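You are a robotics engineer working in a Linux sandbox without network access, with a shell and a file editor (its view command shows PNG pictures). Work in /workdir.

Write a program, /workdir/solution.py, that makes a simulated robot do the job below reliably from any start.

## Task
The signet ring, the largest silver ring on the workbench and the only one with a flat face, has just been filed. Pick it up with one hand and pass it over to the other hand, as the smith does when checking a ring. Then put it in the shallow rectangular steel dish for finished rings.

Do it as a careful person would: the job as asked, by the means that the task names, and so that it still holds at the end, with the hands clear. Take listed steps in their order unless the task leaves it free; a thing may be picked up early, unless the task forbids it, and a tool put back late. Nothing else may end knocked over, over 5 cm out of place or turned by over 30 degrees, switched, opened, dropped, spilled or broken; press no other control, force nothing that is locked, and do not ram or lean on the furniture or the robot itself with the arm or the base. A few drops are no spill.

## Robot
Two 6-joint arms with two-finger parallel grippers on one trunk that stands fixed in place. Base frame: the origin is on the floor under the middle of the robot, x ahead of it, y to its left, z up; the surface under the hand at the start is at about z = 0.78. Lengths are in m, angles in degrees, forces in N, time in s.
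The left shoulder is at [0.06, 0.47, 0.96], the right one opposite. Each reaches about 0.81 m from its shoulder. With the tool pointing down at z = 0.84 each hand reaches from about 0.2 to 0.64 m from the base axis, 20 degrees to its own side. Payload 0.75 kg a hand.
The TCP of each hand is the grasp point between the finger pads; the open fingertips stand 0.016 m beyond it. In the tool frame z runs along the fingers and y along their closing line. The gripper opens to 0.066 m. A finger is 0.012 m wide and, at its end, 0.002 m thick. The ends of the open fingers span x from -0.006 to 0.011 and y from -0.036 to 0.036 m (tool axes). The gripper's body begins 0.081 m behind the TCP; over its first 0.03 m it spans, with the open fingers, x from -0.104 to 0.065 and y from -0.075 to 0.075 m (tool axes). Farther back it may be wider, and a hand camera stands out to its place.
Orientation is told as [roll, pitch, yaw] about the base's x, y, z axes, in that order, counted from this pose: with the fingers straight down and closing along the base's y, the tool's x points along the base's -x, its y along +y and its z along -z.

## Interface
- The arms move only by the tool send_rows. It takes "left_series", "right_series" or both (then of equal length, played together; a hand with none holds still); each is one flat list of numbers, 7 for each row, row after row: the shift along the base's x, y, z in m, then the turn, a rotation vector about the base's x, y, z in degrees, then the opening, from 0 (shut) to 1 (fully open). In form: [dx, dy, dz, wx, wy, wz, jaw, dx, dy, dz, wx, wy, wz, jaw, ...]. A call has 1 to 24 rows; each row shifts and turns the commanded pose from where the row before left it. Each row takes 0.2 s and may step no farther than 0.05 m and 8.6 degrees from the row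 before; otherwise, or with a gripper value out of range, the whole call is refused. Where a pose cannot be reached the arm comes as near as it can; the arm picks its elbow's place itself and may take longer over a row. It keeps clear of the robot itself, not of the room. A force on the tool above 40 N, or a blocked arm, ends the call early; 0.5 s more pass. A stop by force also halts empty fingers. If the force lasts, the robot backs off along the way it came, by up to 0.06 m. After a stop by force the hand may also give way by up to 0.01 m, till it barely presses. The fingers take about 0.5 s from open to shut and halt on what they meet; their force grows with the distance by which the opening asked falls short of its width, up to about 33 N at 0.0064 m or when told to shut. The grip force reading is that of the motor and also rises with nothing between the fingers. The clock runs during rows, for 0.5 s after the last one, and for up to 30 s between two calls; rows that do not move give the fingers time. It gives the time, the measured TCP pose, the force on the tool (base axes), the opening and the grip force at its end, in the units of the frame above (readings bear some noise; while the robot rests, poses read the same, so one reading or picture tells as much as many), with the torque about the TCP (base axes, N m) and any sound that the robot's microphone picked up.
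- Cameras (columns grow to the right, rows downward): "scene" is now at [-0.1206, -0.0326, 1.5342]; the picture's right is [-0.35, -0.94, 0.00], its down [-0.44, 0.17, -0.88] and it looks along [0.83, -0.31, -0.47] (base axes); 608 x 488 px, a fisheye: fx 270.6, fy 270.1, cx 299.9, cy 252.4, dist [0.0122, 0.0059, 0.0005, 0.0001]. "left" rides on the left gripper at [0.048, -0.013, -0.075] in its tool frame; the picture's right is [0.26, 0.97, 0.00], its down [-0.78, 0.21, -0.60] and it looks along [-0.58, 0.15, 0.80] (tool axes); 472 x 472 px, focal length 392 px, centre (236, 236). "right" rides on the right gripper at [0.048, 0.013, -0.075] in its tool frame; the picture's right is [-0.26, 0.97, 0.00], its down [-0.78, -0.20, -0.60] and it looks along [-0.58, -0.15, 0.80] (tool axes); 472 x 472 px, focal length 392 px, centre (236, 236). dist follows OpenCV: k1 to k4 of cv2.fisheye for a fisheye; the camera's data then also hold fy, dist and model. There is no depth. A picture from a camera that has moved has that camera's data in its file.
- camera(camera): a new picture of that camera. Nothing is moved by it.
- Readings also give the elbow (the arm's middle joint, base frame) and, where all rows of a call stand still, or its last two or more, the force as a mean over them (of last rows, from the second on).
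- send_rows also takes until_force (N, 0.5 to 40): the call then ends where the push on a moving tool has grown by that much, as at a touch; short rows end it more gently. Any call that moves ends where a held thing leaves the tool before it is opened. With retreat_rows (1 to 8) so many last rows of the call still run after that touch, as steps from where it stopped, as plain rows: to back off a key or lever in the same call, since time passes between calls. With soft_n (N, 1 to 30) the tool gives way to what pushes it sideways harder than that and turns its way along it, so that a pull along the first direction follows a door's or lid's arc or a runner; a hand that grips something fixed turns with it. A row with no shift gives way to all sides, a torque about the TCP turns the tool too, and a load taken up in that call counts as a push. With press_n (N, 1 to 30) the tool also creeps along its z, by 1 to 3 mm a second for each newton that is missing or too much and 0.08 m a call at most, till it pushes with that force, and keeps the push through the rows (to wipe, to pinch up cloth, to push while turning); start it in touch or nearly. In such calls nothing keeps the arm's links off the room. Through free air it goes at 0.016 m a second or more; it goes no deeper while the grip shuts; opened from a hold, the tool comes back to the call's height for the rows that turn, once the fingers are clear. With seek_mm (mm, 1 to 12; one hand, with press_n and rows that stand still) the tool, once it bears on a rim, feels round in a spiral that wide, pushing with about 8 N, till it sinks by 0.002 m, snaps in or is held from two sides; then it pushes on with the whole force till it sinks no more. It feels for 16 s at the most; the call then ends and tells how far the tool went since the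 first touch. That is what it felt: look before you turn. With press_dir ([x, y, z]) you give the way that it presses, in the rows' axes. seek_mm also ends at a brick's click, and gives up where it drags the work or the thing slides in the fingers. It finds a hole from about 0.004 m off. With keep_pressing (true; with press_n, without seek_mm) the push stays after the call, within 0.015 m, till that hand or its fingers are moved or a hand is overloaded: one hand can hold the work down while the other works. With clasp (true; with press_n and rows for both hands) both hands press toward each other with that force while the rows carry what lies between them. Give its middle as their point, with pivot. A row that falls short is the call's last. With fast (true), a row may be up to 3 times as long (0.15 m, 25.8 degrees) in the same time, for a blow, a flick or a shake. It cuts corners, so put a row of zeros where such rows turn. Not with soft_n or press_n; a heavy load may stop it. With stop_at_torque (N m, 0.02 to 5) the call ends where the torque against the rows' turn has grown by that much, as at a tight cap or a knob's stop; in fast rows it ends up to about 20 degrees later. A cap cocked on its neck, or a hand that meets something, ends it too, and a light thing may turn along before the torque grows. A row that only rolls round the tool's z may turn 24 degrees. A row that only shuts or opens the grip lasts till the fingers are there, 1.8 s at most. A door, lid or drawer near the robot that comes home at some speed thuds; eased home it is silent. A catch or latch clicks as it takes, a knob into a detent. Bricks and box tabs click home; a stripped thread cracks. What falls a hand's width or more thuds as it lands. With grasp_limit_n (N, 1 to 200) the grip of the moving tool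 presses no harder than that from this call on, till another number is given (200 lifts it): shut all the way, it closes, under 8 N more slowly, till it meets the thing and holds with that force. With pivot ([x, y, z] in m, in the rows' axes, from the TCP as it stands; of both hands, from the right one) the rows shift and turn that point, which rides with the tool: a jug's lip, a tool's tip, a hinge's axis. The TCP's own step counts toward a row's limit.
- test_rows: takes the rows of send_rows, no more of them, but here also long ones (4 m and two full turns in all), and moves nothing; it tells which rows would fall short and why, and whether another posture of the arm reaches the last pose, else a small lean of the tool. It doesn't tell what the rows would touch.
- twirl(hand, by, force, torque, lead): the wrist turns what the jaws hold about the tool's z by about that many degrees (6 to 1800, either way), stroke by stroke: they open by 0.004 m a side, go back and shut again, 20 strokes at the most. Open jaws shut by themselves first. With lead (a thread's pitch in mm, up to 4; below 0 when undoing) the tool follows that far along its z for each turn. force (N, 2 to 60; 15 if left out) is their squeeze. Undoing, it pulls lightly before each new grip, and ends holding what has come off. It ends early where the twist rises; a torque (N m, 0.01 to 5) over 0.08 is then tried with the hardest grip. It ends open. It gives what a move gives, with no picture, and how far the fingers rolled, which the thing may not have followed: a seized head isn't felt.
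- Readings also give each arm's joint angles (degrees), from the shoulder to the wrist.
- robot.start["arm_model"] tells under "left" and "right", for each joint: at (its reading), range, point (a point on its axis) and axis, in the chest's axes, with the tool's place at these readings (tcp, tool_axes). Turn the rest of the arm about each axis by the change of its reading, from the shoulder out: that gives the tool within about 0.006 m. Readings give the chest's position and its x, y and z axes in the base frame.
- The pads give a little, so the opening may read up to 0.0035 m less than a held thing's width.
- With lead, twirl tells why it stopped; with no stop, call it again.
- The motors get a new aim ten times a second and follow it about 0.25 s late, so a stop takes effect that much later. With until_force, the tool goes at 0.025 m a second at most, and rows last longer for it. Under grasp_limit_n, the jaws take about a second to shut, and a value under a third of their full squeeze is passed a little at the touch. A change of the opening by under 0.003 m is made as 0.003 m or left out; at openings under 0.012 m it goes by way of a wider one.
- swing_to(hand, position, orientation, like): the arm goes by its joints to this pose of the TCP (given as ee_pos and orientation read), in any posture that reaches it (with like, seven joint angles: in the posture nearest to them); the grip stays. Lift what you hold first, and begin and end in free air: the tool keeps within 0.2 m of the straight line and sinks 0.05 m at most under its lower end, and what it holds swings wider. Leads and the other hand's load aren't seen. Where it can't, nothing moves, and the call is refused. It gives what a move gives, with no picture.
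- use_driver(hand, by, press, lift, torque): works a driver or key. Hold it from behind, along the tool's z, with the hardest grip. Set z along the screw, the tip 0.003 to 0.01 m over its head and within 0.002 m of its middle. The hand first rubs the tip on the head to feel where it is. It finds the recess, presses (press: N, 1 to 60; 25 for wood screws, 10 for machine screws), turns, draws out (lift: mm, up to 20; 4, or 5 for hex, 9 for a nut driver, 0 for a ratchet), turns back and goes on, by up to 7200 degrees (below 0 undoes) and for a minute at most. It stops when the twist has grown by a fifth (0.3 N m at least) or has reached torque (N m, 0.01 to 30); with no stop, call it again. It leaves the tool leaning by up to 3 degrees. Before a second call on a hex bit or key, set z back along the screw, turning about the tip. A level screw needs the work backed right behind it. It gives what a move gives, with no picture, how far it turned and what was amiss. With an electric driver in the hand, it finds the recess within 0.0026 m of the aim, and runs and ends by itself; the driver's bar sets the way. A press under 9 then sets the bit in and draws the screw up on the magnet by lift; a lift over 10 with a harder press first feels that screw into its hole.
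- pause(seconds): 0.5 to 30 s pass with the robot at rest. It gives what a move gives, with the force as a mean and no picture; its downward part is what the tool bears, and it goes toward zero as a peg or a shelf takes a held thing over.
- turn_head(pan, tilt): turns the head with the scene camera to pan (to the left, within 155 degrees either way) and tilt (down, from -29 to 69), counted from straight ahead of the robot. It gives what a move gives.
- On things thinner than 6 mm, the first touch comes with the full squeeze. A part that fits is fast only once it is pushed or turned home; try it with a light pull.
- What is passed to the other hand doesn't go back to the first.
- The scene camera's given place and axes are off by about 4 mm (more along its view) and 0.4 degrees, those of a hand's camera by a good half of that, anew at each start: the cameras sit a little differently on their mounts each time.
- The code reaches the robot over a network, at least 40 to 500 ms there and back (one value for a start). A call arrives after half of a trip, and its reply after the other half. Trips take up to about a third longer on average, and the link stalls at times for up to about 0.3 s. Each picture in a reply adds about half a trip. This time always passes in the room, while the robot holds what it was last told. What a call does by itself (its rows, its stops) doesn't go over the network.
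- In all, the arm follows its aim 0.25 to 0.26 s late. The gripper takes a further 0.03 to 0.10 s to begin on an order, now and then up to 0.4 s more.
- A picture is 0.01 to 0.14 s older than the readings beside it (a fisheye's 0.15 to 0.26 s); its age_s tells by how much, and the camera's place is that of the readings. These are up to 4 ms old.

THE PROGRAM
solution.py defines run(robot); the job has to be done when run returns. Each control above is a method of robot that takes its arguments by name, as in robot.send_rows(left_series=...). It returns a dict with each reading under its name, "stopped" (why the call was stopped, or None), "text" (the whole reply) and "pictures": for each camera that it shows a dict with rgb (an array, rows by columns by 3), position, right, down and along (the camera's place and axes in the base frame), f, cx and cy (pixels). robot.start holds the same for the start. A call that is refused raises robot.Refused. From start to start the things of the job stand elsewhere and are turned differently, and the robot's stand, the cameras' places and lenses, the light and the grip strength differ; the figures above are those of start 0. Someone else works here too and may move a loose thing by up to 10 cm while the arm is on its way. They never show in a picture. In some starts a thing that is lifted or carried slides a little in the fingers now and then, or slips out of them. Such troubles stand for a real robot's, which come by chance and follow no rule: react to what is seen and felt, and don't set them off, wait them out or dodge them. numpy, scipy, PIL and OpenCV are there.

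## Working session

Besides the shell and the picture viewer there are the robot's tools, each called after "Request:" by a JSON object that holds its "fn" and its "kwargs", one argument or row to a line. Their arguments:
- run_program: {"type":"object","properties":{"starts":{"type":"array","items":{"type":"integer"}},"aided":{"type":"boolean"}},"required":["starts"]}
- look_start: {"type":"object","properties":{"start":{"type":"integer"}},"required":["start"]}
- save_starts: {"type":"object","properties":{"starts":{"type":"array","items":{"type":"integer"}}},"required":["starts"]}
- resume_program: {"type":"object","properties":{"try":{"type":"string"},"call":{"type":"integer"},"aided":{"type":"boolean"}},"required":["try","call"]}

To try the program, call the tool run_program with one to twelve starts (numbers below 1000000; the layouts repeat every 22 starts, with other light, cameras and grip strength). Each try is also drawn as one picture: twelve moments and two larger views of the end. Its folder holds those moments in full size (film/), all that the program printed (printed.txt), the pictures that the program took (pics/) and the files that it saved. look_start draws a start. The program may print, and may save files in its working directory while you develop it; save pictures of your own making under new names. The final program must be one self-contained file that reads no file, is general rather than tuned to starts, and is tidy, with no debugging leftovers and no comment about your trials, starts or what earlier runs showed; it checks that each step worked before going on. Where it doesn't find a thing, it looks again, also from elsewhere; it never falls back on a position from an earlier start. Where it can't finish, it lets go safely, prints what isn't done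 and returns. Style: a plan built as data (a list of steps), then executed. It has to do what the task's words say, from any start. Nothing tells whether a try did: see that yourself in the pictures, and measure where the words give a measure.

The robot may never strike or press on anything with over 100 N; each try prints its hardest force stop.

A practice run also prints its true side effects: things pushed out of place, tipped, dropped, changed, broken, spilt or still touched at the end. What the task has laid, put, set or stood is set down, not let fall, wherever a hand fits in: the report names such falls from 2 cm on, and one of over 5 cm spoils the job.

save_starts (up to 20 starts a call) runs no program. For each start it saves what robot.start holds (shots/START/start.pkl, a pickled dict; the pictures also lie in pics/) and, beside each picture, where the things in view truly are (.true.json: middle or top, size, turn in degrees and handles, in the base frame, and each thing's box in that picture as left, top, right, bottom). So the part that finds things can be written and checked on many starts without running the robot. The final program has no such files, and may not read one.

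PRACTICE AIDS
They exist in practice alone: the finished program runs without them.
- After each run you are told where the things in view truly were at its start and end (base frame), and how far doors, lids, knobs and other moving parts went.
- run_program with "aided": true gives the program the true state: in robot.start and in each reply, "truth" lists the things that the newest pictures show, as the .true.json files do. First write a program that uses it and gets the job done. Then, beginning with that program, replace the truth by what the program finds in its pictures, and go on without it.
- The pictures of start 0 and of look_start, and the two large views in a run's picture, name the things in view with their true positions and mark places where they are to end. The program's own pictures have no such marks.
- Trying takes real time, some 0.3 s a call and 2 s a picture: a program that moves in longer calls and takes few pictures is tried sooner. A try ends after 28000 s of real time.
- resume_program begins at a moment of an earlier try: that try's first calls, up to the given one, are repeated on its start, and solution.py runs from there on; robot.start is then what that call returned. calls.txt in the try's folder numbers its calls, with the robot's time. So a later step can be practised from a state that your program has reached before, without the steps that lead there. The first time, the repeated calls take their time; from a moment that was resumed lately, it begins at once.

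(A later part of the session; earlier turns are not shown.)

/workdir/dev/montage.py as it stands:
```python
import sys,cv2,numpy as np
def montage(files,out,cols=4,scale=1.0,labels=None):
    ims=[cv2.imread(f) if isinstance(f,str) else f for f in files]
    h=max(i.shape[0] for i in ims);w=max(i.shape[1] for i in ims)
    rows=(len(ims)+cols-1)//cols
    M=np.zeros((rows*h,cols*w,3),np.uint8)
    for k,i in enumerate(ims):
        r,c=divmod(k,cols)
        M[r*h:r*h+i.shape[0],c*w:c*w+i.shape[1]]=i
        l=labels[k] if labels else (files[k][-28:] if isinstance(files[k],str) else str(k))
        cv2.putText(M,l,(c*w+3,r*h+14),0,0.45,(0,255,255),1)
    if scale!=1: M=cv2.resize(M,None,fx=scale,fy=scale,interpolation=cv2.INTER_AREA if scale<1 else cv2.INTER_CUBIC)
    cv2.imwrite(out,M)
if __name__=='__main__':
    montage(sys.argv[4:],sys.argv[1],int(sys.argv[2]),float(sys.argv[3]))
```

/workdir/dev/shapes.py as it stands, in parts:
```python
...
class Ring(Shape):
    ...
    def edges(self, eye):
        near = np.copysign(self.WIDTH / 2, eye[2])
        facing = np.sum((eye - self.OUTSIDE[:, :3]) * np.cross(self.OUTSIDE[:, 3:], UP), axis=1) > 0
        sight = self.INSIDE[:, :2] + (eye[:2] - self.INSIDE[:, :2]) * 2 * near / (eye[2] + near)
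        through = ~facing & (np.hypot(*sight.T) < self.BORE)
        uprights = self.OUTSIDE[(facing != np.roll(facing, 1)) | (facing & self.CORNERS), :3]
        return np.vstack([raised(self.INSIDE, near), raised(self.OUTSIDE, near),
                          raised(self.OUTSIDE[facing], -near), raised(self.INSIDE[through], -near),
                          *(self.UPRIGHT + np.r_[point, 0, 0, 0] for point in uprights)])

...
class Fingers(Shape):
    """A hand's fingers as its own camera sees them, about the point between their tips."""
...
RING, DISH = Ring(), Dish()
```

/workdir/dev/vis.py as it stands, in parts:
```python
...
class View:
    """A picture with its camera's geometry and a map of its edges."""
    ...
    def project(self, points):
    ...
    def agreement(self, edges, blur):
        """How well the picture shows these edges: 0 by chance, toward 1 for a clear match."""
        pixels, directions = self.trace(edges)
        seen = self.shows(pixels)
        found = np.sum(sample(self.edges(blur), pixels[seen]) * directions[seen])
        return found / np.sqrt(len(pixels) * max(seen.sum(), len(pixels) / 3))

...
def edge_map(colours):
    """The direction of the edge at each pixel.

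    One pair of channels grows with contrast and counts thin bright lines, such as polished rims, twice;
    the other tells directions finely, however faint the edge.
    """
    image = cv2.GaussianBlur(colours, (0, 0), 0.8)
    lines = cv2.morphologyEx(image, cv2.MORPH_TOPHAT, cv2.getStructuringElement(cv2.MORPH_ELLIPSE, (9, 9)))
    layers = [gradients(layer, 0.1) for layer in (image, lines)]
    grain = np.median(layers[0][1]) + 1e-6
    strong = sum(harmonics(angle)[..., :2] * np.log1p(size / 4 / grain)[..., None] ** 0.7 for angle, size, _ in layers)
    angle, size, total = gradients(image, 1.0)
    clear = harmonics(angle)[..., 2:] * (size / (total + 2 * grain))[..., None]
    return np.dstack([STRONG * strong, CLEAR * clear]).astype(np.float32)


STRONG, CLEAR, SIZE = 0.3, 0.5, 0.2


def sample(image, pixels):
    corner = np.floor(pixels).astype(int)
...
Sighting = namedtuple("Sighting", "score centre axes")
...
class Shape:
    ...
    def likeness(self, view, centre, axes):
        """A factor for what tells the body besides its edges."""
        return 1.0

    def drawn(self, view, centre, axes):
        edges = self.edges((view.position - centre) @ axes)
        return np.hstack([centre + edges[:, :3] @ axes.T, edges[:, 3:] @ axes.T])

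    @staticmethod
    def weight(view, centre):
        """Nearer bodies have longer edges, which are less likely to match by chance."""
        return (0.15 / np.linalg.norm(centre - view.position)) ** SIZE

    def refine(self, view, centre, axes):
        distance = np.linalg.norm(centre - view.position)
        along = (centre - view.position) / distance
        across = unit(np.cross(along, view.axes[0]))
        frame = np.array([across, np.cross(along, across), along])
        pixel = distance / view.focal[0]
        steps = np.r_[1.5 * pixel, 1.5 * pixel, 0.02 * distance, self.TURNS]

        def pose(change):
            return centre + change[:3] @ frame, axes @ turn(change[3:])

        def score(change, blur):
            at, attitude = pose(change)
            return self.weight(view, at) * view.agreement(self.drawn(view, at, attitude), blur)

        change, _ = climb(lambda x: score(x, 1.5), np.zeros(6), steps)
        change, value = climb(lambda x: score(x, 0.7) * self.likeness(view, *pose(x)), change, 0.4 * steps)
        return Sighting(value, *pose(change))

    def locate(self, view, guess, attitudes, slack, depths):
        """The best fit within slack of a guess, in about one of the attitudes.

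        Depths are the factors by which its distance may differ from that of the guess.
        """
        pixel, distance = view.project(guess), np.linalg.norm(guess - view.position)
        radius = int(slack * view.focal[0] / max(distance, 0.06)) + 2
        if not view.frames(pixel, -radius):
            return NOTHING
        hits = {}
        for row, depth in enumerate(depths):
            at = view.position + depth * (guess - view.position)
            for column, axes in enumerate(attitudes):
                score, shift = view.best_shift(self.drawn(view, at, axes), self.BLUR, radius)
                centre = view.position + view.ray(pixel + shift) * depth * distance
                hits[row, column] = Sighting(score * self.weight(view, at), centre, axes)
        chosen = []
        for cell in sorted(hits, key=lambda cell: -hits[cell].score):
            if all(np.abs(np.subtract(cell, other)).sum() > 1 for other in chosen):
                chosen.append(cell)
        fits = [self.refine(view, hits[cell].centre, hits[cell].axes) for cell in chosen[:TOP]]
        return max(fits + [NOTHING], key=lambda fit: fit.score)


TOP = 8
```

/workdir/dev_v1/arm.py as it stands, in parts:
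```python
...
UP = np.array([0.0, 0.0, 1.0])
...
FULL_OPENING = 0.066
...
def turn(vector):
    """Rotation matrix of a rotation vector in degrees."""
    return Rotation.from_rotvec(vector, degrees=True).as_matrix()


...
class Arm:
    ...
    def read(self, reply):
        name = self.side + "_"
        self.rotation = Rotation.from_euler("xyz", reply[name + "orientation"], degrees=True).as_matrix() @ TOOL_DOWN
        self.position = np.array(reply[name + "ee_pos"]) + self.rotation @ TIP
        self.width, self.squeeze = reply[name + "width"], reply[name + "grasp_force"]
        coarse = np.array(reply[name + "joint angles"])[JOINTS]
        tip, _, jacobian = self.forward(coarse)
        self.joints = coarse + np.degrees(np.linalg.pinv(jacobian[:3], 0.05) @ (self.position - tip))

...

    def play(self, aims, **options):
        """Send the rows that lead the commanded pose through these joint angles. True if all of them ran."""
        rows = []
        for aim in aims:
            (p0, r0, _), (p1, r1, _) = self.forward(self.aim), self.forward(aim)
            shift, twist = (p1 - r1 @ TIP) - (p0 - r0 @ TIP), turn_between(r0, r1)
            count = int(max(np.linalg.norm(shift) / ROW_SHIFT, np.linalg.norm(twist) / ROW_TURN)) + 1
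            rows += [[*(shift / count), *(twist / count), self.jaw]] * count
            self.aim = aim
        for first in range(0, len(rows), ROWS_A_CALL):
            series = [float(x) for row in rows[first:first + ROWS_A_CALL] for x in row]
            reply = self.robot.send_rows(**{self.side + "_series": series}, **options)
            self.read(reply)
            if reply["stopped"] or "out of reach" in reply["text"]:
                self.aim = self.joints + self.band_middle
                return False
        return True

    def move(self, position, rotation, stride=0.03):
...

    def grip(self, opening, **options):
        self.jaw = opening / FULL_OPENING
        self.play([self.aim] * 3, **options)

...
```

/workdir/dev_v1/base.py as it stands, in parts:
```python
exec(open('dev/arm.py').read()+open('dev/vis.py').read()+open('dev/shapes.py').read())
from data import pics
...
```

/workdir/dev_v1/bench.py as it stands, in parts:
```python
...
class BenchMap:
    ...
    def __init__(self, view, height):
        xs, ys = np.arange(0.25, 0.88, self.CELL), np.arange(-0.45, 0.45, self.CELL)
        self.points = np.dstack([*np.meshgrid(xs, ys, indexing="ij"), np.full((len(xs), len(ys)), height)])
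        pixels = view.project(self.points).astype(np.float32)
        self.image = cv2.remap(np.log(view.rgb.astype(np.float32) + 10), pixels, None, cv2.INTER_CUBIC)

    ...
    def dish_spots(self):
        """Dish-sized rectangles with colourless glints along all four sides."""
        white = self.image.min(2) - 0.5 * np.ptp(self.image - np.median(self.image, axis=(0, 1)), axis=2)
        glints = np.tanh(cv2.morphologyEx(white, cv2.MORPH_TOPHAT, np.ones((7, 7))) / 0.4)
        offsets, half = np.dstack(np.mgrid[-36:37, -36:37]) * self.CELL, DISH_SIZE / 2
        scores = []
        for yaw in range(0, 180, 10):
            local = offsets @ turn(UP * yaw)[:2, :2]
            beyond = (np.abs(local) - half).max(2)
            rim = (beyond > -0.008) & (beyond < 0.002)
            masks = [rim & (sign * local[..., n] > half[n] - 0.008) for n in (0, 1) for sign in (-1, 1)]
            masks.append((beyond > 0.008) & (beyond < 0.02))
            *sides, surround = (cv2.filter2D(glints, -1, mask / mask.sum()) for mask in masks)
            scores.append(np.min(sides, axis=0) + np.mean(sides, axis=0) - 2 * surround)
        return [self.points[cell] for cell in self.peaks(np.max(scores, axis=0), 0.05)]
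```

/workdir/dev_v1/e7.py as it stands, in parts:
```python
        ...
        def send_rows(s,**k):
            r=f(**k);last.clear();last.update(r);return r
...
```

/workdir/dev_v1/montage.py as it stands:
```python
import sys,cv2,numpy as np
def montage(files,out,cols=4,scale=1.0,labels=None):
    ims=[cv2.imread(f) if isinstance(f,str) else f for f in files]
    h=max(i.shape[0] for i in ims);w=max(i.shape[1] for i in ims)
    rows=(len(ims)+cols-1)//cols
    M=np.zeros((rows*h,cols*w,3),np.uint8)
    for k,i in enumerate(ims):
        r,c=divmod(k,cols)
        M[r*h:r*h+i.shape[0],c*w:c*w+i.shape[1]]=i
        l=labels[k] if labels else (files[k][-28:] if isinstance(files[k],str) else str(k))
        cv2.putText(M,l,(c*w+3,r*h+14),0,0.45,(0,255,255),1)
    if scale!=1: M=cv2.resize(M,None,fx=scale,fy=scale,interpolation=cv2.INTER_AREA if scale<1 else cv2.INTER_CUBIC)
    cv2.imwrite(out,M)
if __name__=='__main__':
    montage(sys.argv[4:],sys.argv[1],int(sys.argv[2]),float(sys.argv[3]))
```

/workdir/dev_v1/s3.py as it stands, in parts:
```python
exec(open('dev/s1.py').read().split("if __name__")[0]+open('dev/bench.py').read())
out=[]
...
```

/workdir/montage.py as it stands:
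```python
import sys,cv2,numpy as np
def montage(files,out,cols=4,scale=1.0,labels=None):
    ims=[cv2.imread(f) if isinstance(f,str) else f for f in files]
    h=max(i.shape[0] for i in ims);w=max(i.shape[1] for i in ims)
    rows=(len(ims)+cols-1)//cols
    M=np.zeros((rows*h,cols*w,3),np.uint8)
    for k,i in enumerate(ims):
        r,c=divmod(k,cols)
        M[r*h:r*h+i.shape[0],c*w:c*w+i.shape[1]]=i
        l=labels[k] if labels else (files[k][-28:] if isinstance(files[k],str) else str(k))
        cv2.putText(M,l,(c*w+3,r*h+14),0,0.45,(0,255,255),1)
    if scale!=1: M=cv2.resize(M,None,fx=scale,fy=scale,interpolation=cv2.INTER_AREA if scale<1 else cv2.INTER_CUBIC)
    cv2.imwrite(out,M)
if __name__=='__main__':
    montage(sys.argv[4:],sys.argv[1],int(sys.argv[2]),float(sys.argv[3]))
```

View /workdir/viz/a.png

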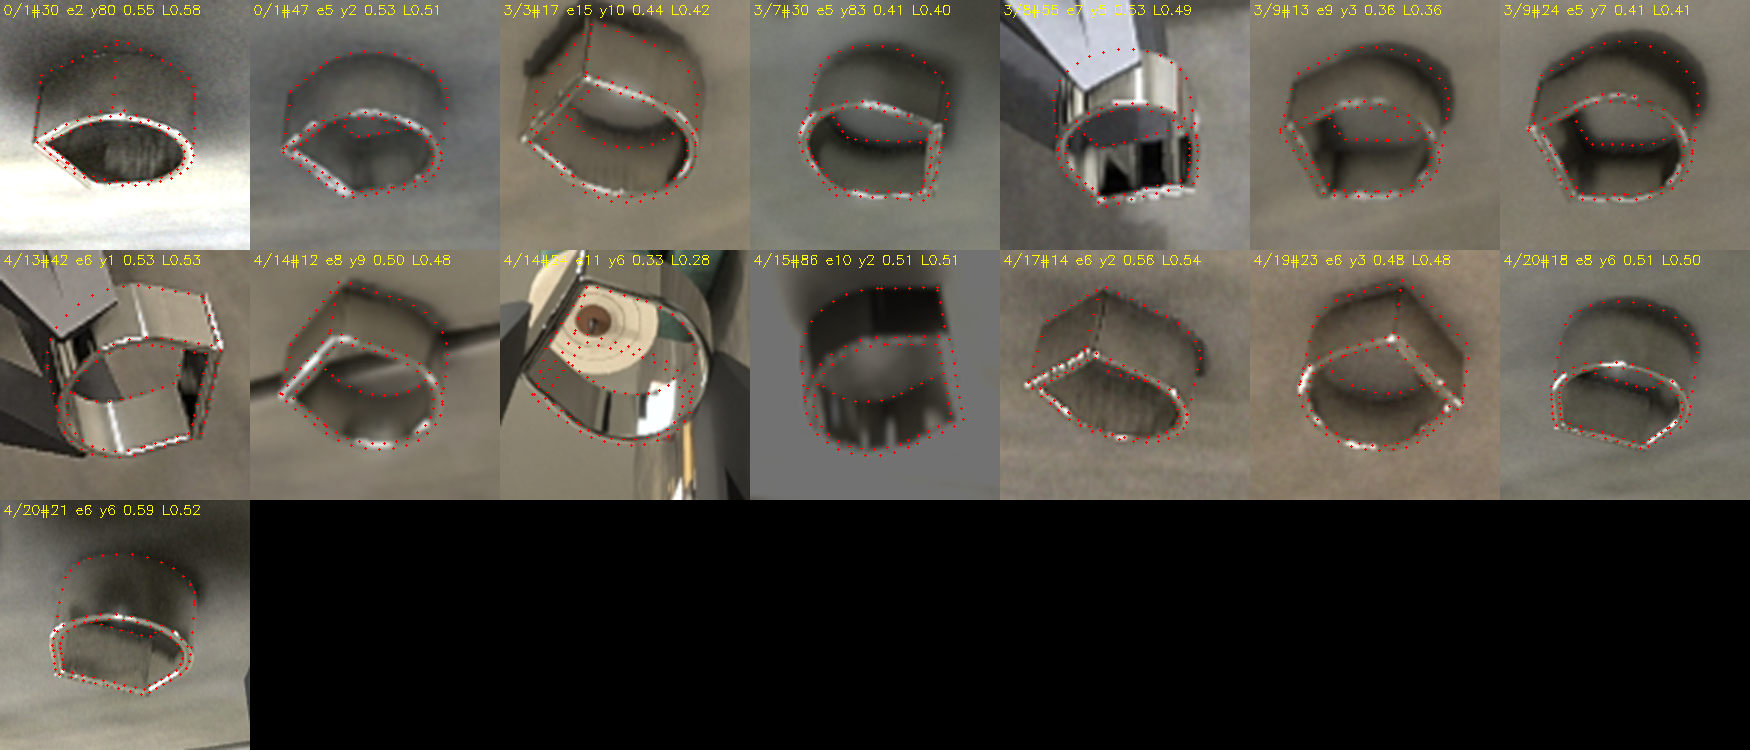

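```bash
cd /workdir && for d in runs/01[034]_*; do echo $d $(grep -B1 " in l hand" $d/o.txt | grep -o "tilt [0-9]*" | tr -d 'tilt ' | tr '\n' ' ') '|' $(grep " in l hand" $d/o.txt | sed 's/.*axis \[ *//; s/ .*//' | tr '\n' ' '); done; grep -n "" runs/014_start14/o.txt | sed -n 20,42p | cut -c1-150
python dev/x1.py "SIZE=0" 4
sed -i 's/raised(self.OUTSIDE\[facing\], -near)/raised(self.OUTSIDE[facing][::STEP], -near)/' dev/shapes.py; echo "STEP=1" >> dev/shapes.py
python dev/x1.py "SIZE=0;STEP=2" 4;python dev/x1.py "SIZE=0.2;STEP=2" 4
```

```text
runs/010_start1 0 91 | -35.6 -33.6 -32.6 -32.2
runs/010_start6 0 90 | -25.4 -24.8 -23.9
runs/013_start0 3 88 | -23.9 -23.8 -25.4
runs/013_start2 1 90 | -31.8 -28. -29.1
runs/013_start3 1 92 | -31.4 -31.2 -29.5
runs/013_start4 1 91 | -41.6 -42.1 -41.
runs/013_start5 90 | -33.9 -32.8
runs/013_start7 2 91 | -25.2 -21. -22.7
runs/013_start8 1 90 90 | -24. -22.4 -23.6 -23.2
runs/013_start9 92 | -25. -21.3
runs/014_start10 1 91 | -33.3 -33.2 -32.8
runs/014_start11 4 93 | -23.2 -21.6 -22.6
runs/014_start12 91 | -22.6 -22.1
runs/014_start13 0 88 | -26.2 -26. -25.
runs/014_start14 1 88 | -23.3 -22.4 -3.1
runs/014_start15 6 88 | -32.4 -44.2 -40.5 -43.8
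runs/014_start16 |
runs/014_start17 1 93 | -21.9 -20.9 -21.7
runs/014_start18 | -38.7
runs/014_start19 88 | -25.9 -24.4
runs/014_start20 1 89 | -31.9 -28. -27.7
runs/014_start21 2 90 90 | -23.7 -22.9 -22.9 -22.8
20: 18    follow_ring 0.66 at [576.7 128.9 786.1] moved [ 1.   0.  -0.8] axis [-0.   2.1 57.3] true [0.577, 0.125, 0.786] tilt 1
21: 19    grip l 0.000 -> 24.6
22: 19    in l hand [ 2.8 -0.  -0.1] axis [-23.3   1.7 -52.3]
23: 20    move l to [571.8 132.1 835.3] err [ 1.1 -0.8 -4.5]  w 24.6
24: 21    follow_ring 0.45 at [572.2 133.6 829.4] moved [1.6 0.7 0.1] axis [-0.5  2.8 57.2] true [0.572, 0.13, 0.829] tilt 1
25: 21    in l hand [1.9 1.5 0.1] axis [-22.4   1.8 -52.7]
26: 21 == hold the ring out
27: 22    move l to [470.   0. 920.] err [-7.5 -4.7  2.2]  w 24.3
28: 23    move l to [470.   0. 920.] err [0.4 0.2 0.6]  w 24.3
29: 24    follow_ring 0.60 at [470.7  -1.5 919.3] moved [ 1.9 -1.8 -0.3] axis [-8.3 56.7  1.7] true [0.462, -0.008, 0.916] tilt 88
30: 24    in l hand [0.4 1.7 2.3] axis [ -3.1  -1.8 -57.2]
31: 24 == take it with the other hand
32: 25    move r to [482.3 -80.4 973. ] err [ -2.2  -0.7 -25.2]  w 43.9
33: 26    move r to [482.3 -80.4 973. ] err [ 1.3  0.4 -2.7]  w 43.9
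34: 27    seek_held_ring 0.51 at [473.7 -14.9 931.3] moved [  3.  -13.4  12. ] axis [-4.8 56.7  6.6] true [0.464, -0.009, 0.916] tilt 88
35: 27    follow_ring 0.52 at [473.7 -14.2 930.7] moved [-0.   0.7 -0.5] axis [-5.4 56.7  6.1] true [0.464, -0.009, 0.916] tilt 88
36: 28    move r to [479.6 -54.3 955.1] err [-2.3 -0.3  1.2]  w 43.9
37: 29    follow_ring 0.49 at [473.3 -12.7 927.6] moved [-0.4  1.6 -3.2] axis [-5.9 56.9  3.7] true [0.464, -0.009, 0.916] tilt 88
38: 30    move r to [476.2 -32.4 936.9] err [ 0.3 -0.5 -1.3]  w 43.9
39: 31    follow_ring 0.41 at [473.4 -15.2 927.8] moved [ 0.2 -2.5  0.3] axis [-2.9 57.   5.5] true [0.464, -0.009, 0.916] tilt 88
40: 32    move r to [473.  -12.5 926.6] err [ 0.  -0.3  1.5]  w 43.9
41: 33    move r to [473.  -12.5 926.6] err [ 0.  -0.1 -0.9]  w 43.9
42: 34    follow_ring 0.36 at [473.6 -15.  927. ] moved [ 0.2  0.2 -0.9] axis [-6.  56.8  4.3] true [0.464, -0.009, 0.916] tilt 88
pick 56 >4mm 8 >8mm 2 yaw 2 score [0.35 0.38 0.51] | take 42 >4mm 1 >8mm 0 yaw 0 score [0.36 0.47 0.63] | hand 34 >4mm 1 >8mm 1 yaw 0 score [0.27 0.3  0.46] | dish 8 >4mm 1 >8mm 0 yaw 0 score [0.56 0.57 0.68] | t 1.46
pick 56 >4mm 9 >8mm 1 yaw 4 score [0.36 0.39 0.54] | take 42 >4mm 3 >8mm 1 yaw 0 score [0.35 0.49 0.64] | hand 34 >4mm 2 >8mm 1 yaw 1 score [0.26 0.28 0.44] | dish 8 >4mm 4 >8mm 1 yaw 0 score [0.54 0.56 0.67] | t 1.46
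pick 56 >4mm 13 >8mm 3 yaw 3 score [0.34 0.38 0.52] | take 42 >4mm 4 >8mm 1 yaw 0 score [0.37 0.49 0.65] | hand 34 >4mm 2 >8mm 1 yaw 0 score [0.24 0.3  0.48] | dish 8 >4mm 1 >8mm 1 yaw 0 score [0.5  0.52 0.63] | t 1.37
```

```bash
cd /workdir && python - <<'EOF'
import re
s=open('dev/shapes.py').read().replace('[facing][::STEP]','[facing]').replace('STEP=1\n','')
open('dev/shapes.py','w').write(s)
s=open('dev/vis.py').read()
a=s.index('    @staticmethod');b=s.index('    def refine')
s=s[:a]+s[b:]
s=s.replace("return self.weight(view, at) * view.agreement(self.drawn(view, at, attitude), blur)","return view.agreement(self.drawn(view, at, attitude), blur)")
s=s.replace('''            at, attitude = pose(change)
            return view.agreement(self.drawn(view, at, attitude), blur)''','''            return view.agreement(self.drawn(view, *pose(change)), blur)''')
s=s.replace("score * self.weight(view, at)","score").replace("STRONG * strong, CLEAR * clear","0.3 * strong, 0.5 * clear").replace("\n\nSTRONG, CLEAR, SIZE = 0.3, 0.5, 0.2\n","").replace("\n\nTOP = 8\n","")
s=s.replace("def locate(self, view, guess, attitudes, slack, depths):","def locate(self, view, guess, attitudes, slack, depths, tries=8):").replace("chosen[:TOP]","chosen[:tries]")
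s=s.replace('''        Depths are the factors by which its distance may differ from that of the guess.
''','''        Depths are the factors by which its distance may differ from that of the guess;
        so many tries, unlike in depth or attitude, are fitted closely.
''')
open('dev/vis.py','w').write(s)
s=open('dev/bench.py').read().replace("np.log(view.rgb.astype(np.float32) + 10)","np.log(np.exp(view.colours) - 15)").replace("DISH_SIZE","DISH.SIZE")
open('dev/bench.py','w').write(s)
s=open('dev/arm.py').read()
s=s.replace('''            reply = self.robot.send_rows(**{self.side + "_series": series}, **options)
            self.read(reply)
            if reply["stopped"] or "out of reach" in reply["text"]:
                self.aim = self.joints + self.band_middle
                return False
        return True
''','''            if not self.send(series):
                self.aim = self.joints + self.band_middle
                return False
        return True

    def send(self, series):
        try:
            reply = self.robot.send_rows(**{self.side + "_series": series})
        except self.robot.Refused:
            return False
        self.read(reply)
        return not reply["stopped"] and "out of reach" not in reply["text"]
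''').replace("def play(self, aims, **options):","def play(self, aims):").replace('''    def grip(self, opening, **options):
        self.jaw = opening / FULL_OPENING
        self.play([self.aim] * 3, **options)''','''    def grip(self, opening):
        self.jaw = opening / FULL_OPENING
        self.play([self.aim] * 3)''').replace('''self.width, self.squeeze = reply[name + "width"], reply[name + "grasp_force"]''','''self.width = reply[name + "width"]''')
open('dev/arm.py','w').write(s)
EOF
cat > dev/find.py <<'EOF'


# ---------------------------------------------------------------- finding things with a hand camera

BENCH = 0.78
RING_SCORE, DISH_SCORE, FINGER_SCORE = 0.28, 0.25, 0.4


def spread(middle, step, count):
    return middle + step * np.arange(-count, count + 1)


def turned(axes, yaws):
    return [axes @ turn(UP * yaw) for yaw in yaws]


def best_of(fits):
    return max(fits, key=lambda fit: fit.score)


def on_bench(thing, height):
    """Whether a sighting fits something that lies level at this height over the bench."""
    return thing is not None and abs(thing.centre[2] - BENCH - height) < 0.025 and abs(thing.axes[2, 2]) > 0.96


def follow_ring(view, ring):
    """The ring close to where it was, or None."""
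    fit = RING.locate(view, ring.centre, turned(ring.axes, range(0, 360, 15)), 0.012, spread(1, 0.04, 3))
    return fit if fit.score > RING_SCORE else None


def follow_own_ring(view, ring, closing):
    """The ring in the camera's own hand, where it may have swung about the fingers' closing line, or None."""
    fit = best_of(RING.locate(view, ring.centre, turned(turn(closing * swing) @ ring.axes, spread(0, 15, 3)),
                              0.008, spread(1, 0.04, 2), tries=3) for swing in spread(0, 13, 3))
    return fit if fit.score > RING_SCORE else None


def seek_ring(view, spot):
    """The ring lying on the bench round a spot, or None."""
    guesses = [spot + [x, y, 0] for x in spread(0, 0.04, 1) for y in spread(0, 0.04, 1)]
    attitudes = turned(np.eye(3), range(0, 360, 20))
    ring = best_of(RING.locate(view, guess, attitudes, 0.024, spread(1, 0.08, 1), tries=2) for guess in guesses)
    ring = follow_ring(view, ring) if ring.score > 0 else None
    return ring if on_bench(ring, RING.WIDTH / 2) else None


def seek_offered_ring(view, ring):
    """The ring in the other hand, whose readings may be some centimetres off, or None."""
    guesses = [ring.centre + [x, y, 0] @ view.axes for x in spread(0, 0.03, 1) for y in spread(0, 0.03, 1)]
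    attitudes = turned(ring.axes, spread(0, 15, 2))
    ring = best_of(RING.locate(view, guess, attitudes, 0.018, spread(1, 0.05, 3), tries=2) for guess in guesses)
    return follow_ring(view, ring) if ring.score > 0 else None


def follow_dish(view, dish):
    fit = DISH.locate(view, dish.centre, turned(dish.axes, spread(0, 3, 1)), 0.015, spread(1, 0.025, 3), tries=4)
    return fit if fit.score > DISH_SCORE else None


def seek_dish(view, spot):
    dish = DISH.locate(view, spot, turned(np.eye(3), range(0, 180, 6)), 0.04, spread(1, 0.05, 2))
    dish = follow_dish(view, dish) if dish.score > 0 else None
    return dish if on_bench(dish, DISH.HEIGHT) else None
EOF
cat > dev/y1.py <<'EOF'
# dish / finger / false-positive levels with the new score
exec(open('dev/arm.py').read()+open('dev/vis.py').read()+open('dev/shapes.py').read()+open('dev/find.py').read())
import pickle,sys,glob,time
from multiprocessing import Pool
cv2.setNumThreads(1);np.set_printoptions(precision=2,suppress=True,linewidth=200)
RING_SCORE=DISH_SCORE=-1
def mkview(f,p):
    v=View(p);v.position=f[4];v.hidden=np.unpackbits(f[5])[:472*472].reshape(472,472);return v
def work(d):
    log=pickle.load(open(f'{d}/log.pkl','rb'));F=pickle.load(open(f'{d}/fits.pkl','rb'));o={'run':d[5:],'dish':[],'fing':[],'fdish':[],'fring':[]};rng=np.random.default_rng(0);done=set()
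    for f in F:
        if f[0] in done: continue
        done.add(f[0]);n,k,r=log[f[0]];p=r['pictures'][k['camera']];old=Sighting(*f[6])
        if f[3]=='dish_shape':
            v=mkview(f,p);x=seek_dish(v,f[7][0]) if f[2]=='seek_dish' else follow_dish(v,old)
            o['dish'].append(f'{x.score:.2f}/{np.linalg.norm(x.centre-old.centre)*1e3:.0f}' if x else 'NONE')
        elif f[3]=='<lambda>':
            v=mkview(f,p);w=[r[k['camera']+'_width'] for n,k2,r in log[:f[0]] if 'left_width' in r][-1];x=Fingers(w).locate(v,f[7][0],f[8],0.01,spread(1,0.025,2),3);o['fing'].append(f'{x.score:.2f}/{np.linalg.norm(x.centre-old.centre)*1e3:.1f}')
        elif f[1].startswith('pick') and f[2]=='seek_ring':
            v=mkview(f,p);x=DISH.locate(v,f[7][4]+[0,0,0.012],turned(np.eye(3),range(0,180,6)),0.04,spread(1,0.05,2));o['fdish'].append(f'{x.score:.2f}')
    print(o['run'],'dish',*o['dish'],'| fingers',*o['fing'],'| false dish',*o['fdish'],flush=True)
if __name__=='__main__':
    Pool(2).map(work,sorted(glob.glob('runs/01[034]_*')),1)
EOF
time python dev/y1.py
```

```text
010_start6 dish 0.55/0 0.51/0 0.33/9 0.36/0 0.19/11 0.58/0 | fingers 0.90/0.0 0.85/0.0 | false dish 0.17
010_start1 dish 0.86/0 0.73/0 0.67/0 0.39/3 0.34/0 0.82/0 | fingers 0.76/0.2 0.92/0.0 | false dish 0.11 0.19 0.20
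013_start0 dish 0.50/9 0.46/2 0.42/1 0.35/0 0.59/2 | fingers 0.83/0.0 0.81/0.0 | false dish 0.10 0.18
013_start2 dish 0.71/0 0.49/1 0.31/1 0.40/1 0.32/0 0.33/0 0.65/0 | fingers 0.73/0.1 0.75/0.0 | false dish 0.18
013_start3 dish 0.73/0 0.65/0 0.42/13 0.50/1 0.41/1 0.51/0 0.42/0 0.72/0 | fingers 0.83/0.2 0.88/0.1 | false dish 0.12
013_start4 dish 0.61/0 0.54/0 0.52/0 0.40/1 0.57/1 | fingers 0.74/0.0 0.87/0.1 | false dish 0.20
013_start5 dish 0.74/0 0.64/0 0.59/0 0.42/0 0.75/0 | fingers 0.73/0.3 0.91/0.0 | false dish 0.13
013_start7 dish 0.79/0 0.62/0 0.57/0 0.35/8 0.78/1 | fingers 0.74/0.2 0.82/0.1 | false dish 0.18 0.15
013_start8 dish 0.67/0 0.53/1 0.48/1 0.33/0 0.64/0 | fingers 0.91/0.1 0.85/0.0 | false dish 0.12
013_start9 dish 0.70/0 0.52/1 0.42/3 0.43/2 0.41/0 0.42/2 0.43/1 0.67/0 | fingers 0.75/0.0 0.96/0.1 | false dish 0.14 0.16
014_start10 dish 0.65/3 0.53/5 0.36/14 0.38/4 0.43/1 0.39/0 0.65/0 | fingers 0.85/0.1 0.89/0.1 | false dish 0.17 0.09
014_start12 dish 0.63/2 0.52/1 0.39/0 0.32/0 0.61/1 | fingers 0.62/0.1 0.85/0.1 | false dish 0.16
014_start11 dish 0.45/0 0.40/1 0.31/0 0.29/0 0.39/0 0.31/0 0.29/0 0.40/0 0.28/1 | fingers 0.73/0.0 0.79/0.1 | false dish 0.13 0.09
014_start14 dish 0.49/0 0.40/0 0.35/0 0.33/0 0.49/2 | fingers 0.89/0.1 0.72/0.0 | false dish 0.14
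014_start13 dish 0.58/0 0.54/0 0.44/2 0.36/0 0.60/0 | fingers 0.79/0.1 0.92/0.0 | false dish 0.24 0.14
014_start15 dish 0.84/0 0.72/0 0.58/0 0.43/1 0.78/0 | fingers 0.76/0.1 0.88/0.0 | false dish 0.18 0.46
014_start16 dish 0.74/0 | fingers 0.78/0.0 0.76/0.0 | false dish 0.20 0.20 0.27 0.21
014_start17 dish 0.65/1 0.61/0 0.56/0 0.46/4 0.71/0 | fingers 0.80/0.0 0.87/0.0 | false dish 0.08 0.09
014_start18 dish 0.89/0 | fingers 0.78/0.4 0.88/0.1 | false dish 0.16 0.15 0.12 0.17 0.14 0.09
014_start19 dish 0.66/0 0.49/0 0.43/0 0.31/0 0.56/1 | fingers 0.79/0.1 0.89/0.1 | false dish 0.19 0.10
014_start20 dish 0.55/0 0.65/1 0.52/2 0.38/0 0.61/1 | fingers 0.64/0.1 0.81/0.2 | false dish 0.20
014_start21 dish 0.78/1 0.76/0 0.51/0 0.40/0 0.74/0 | fingers 0.85/0.1 0.93/0.5 | false dish 0.16
real	1m52.190s
user	3m35.942s
sys	0m1.552s
```

```bash
cd /workdir && cat > dev/y2.py <<'EOF'
from y1 import *
from montage import montage
ims=[];lab=[]
for d,js in (('010_start6',(2,4)),('013_start3',(2,)),('013_start7',(3,)),('014_start10',(2,3)),('013_start0',(0,)),('014_start17',(3,))):
    log=pickle.load(open(f'runs/{d}/log.pkl','rb'));F={}
    for f in pickle.load(open(f'runs/{d}/fits.pkl','rb')):
        if f[3]=='dish_shape': F.setdefault(f[0],f)
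    for j in js:
        f=list(F.values())[j];n,k,r=log[f[0]];p=r['pictures'][k['camera']];old=Sighting(*f[6]);v=mkview(f,p);x=seek_dish(v,f[7][0]) if f[2]=='seek_dish' else follow_dish(v,old)
        im=np.ascontiguousarray(p['rgb'][:,:,::-1])
        for s,col in((old,(0,255,0)),(x,(0,0,255))):
            for q in np.clip(v.project(DISH.drawn(v,s.centre,s.axes)[:,:3]),-999,999): cv2.circle(im,tuple(np.rint(q).astype(int)),1,col,-1)
        ims.append(im);lab.append(f'{d} {x.score:.2f} old z {old.centre[2]*1e3:.0f} new {x.centre[2]*1e3:.0f}')
montage(ims,'viz/a.png',4,1,lab)
EOF
python dev/y2.py
```

```text
(no output)
```

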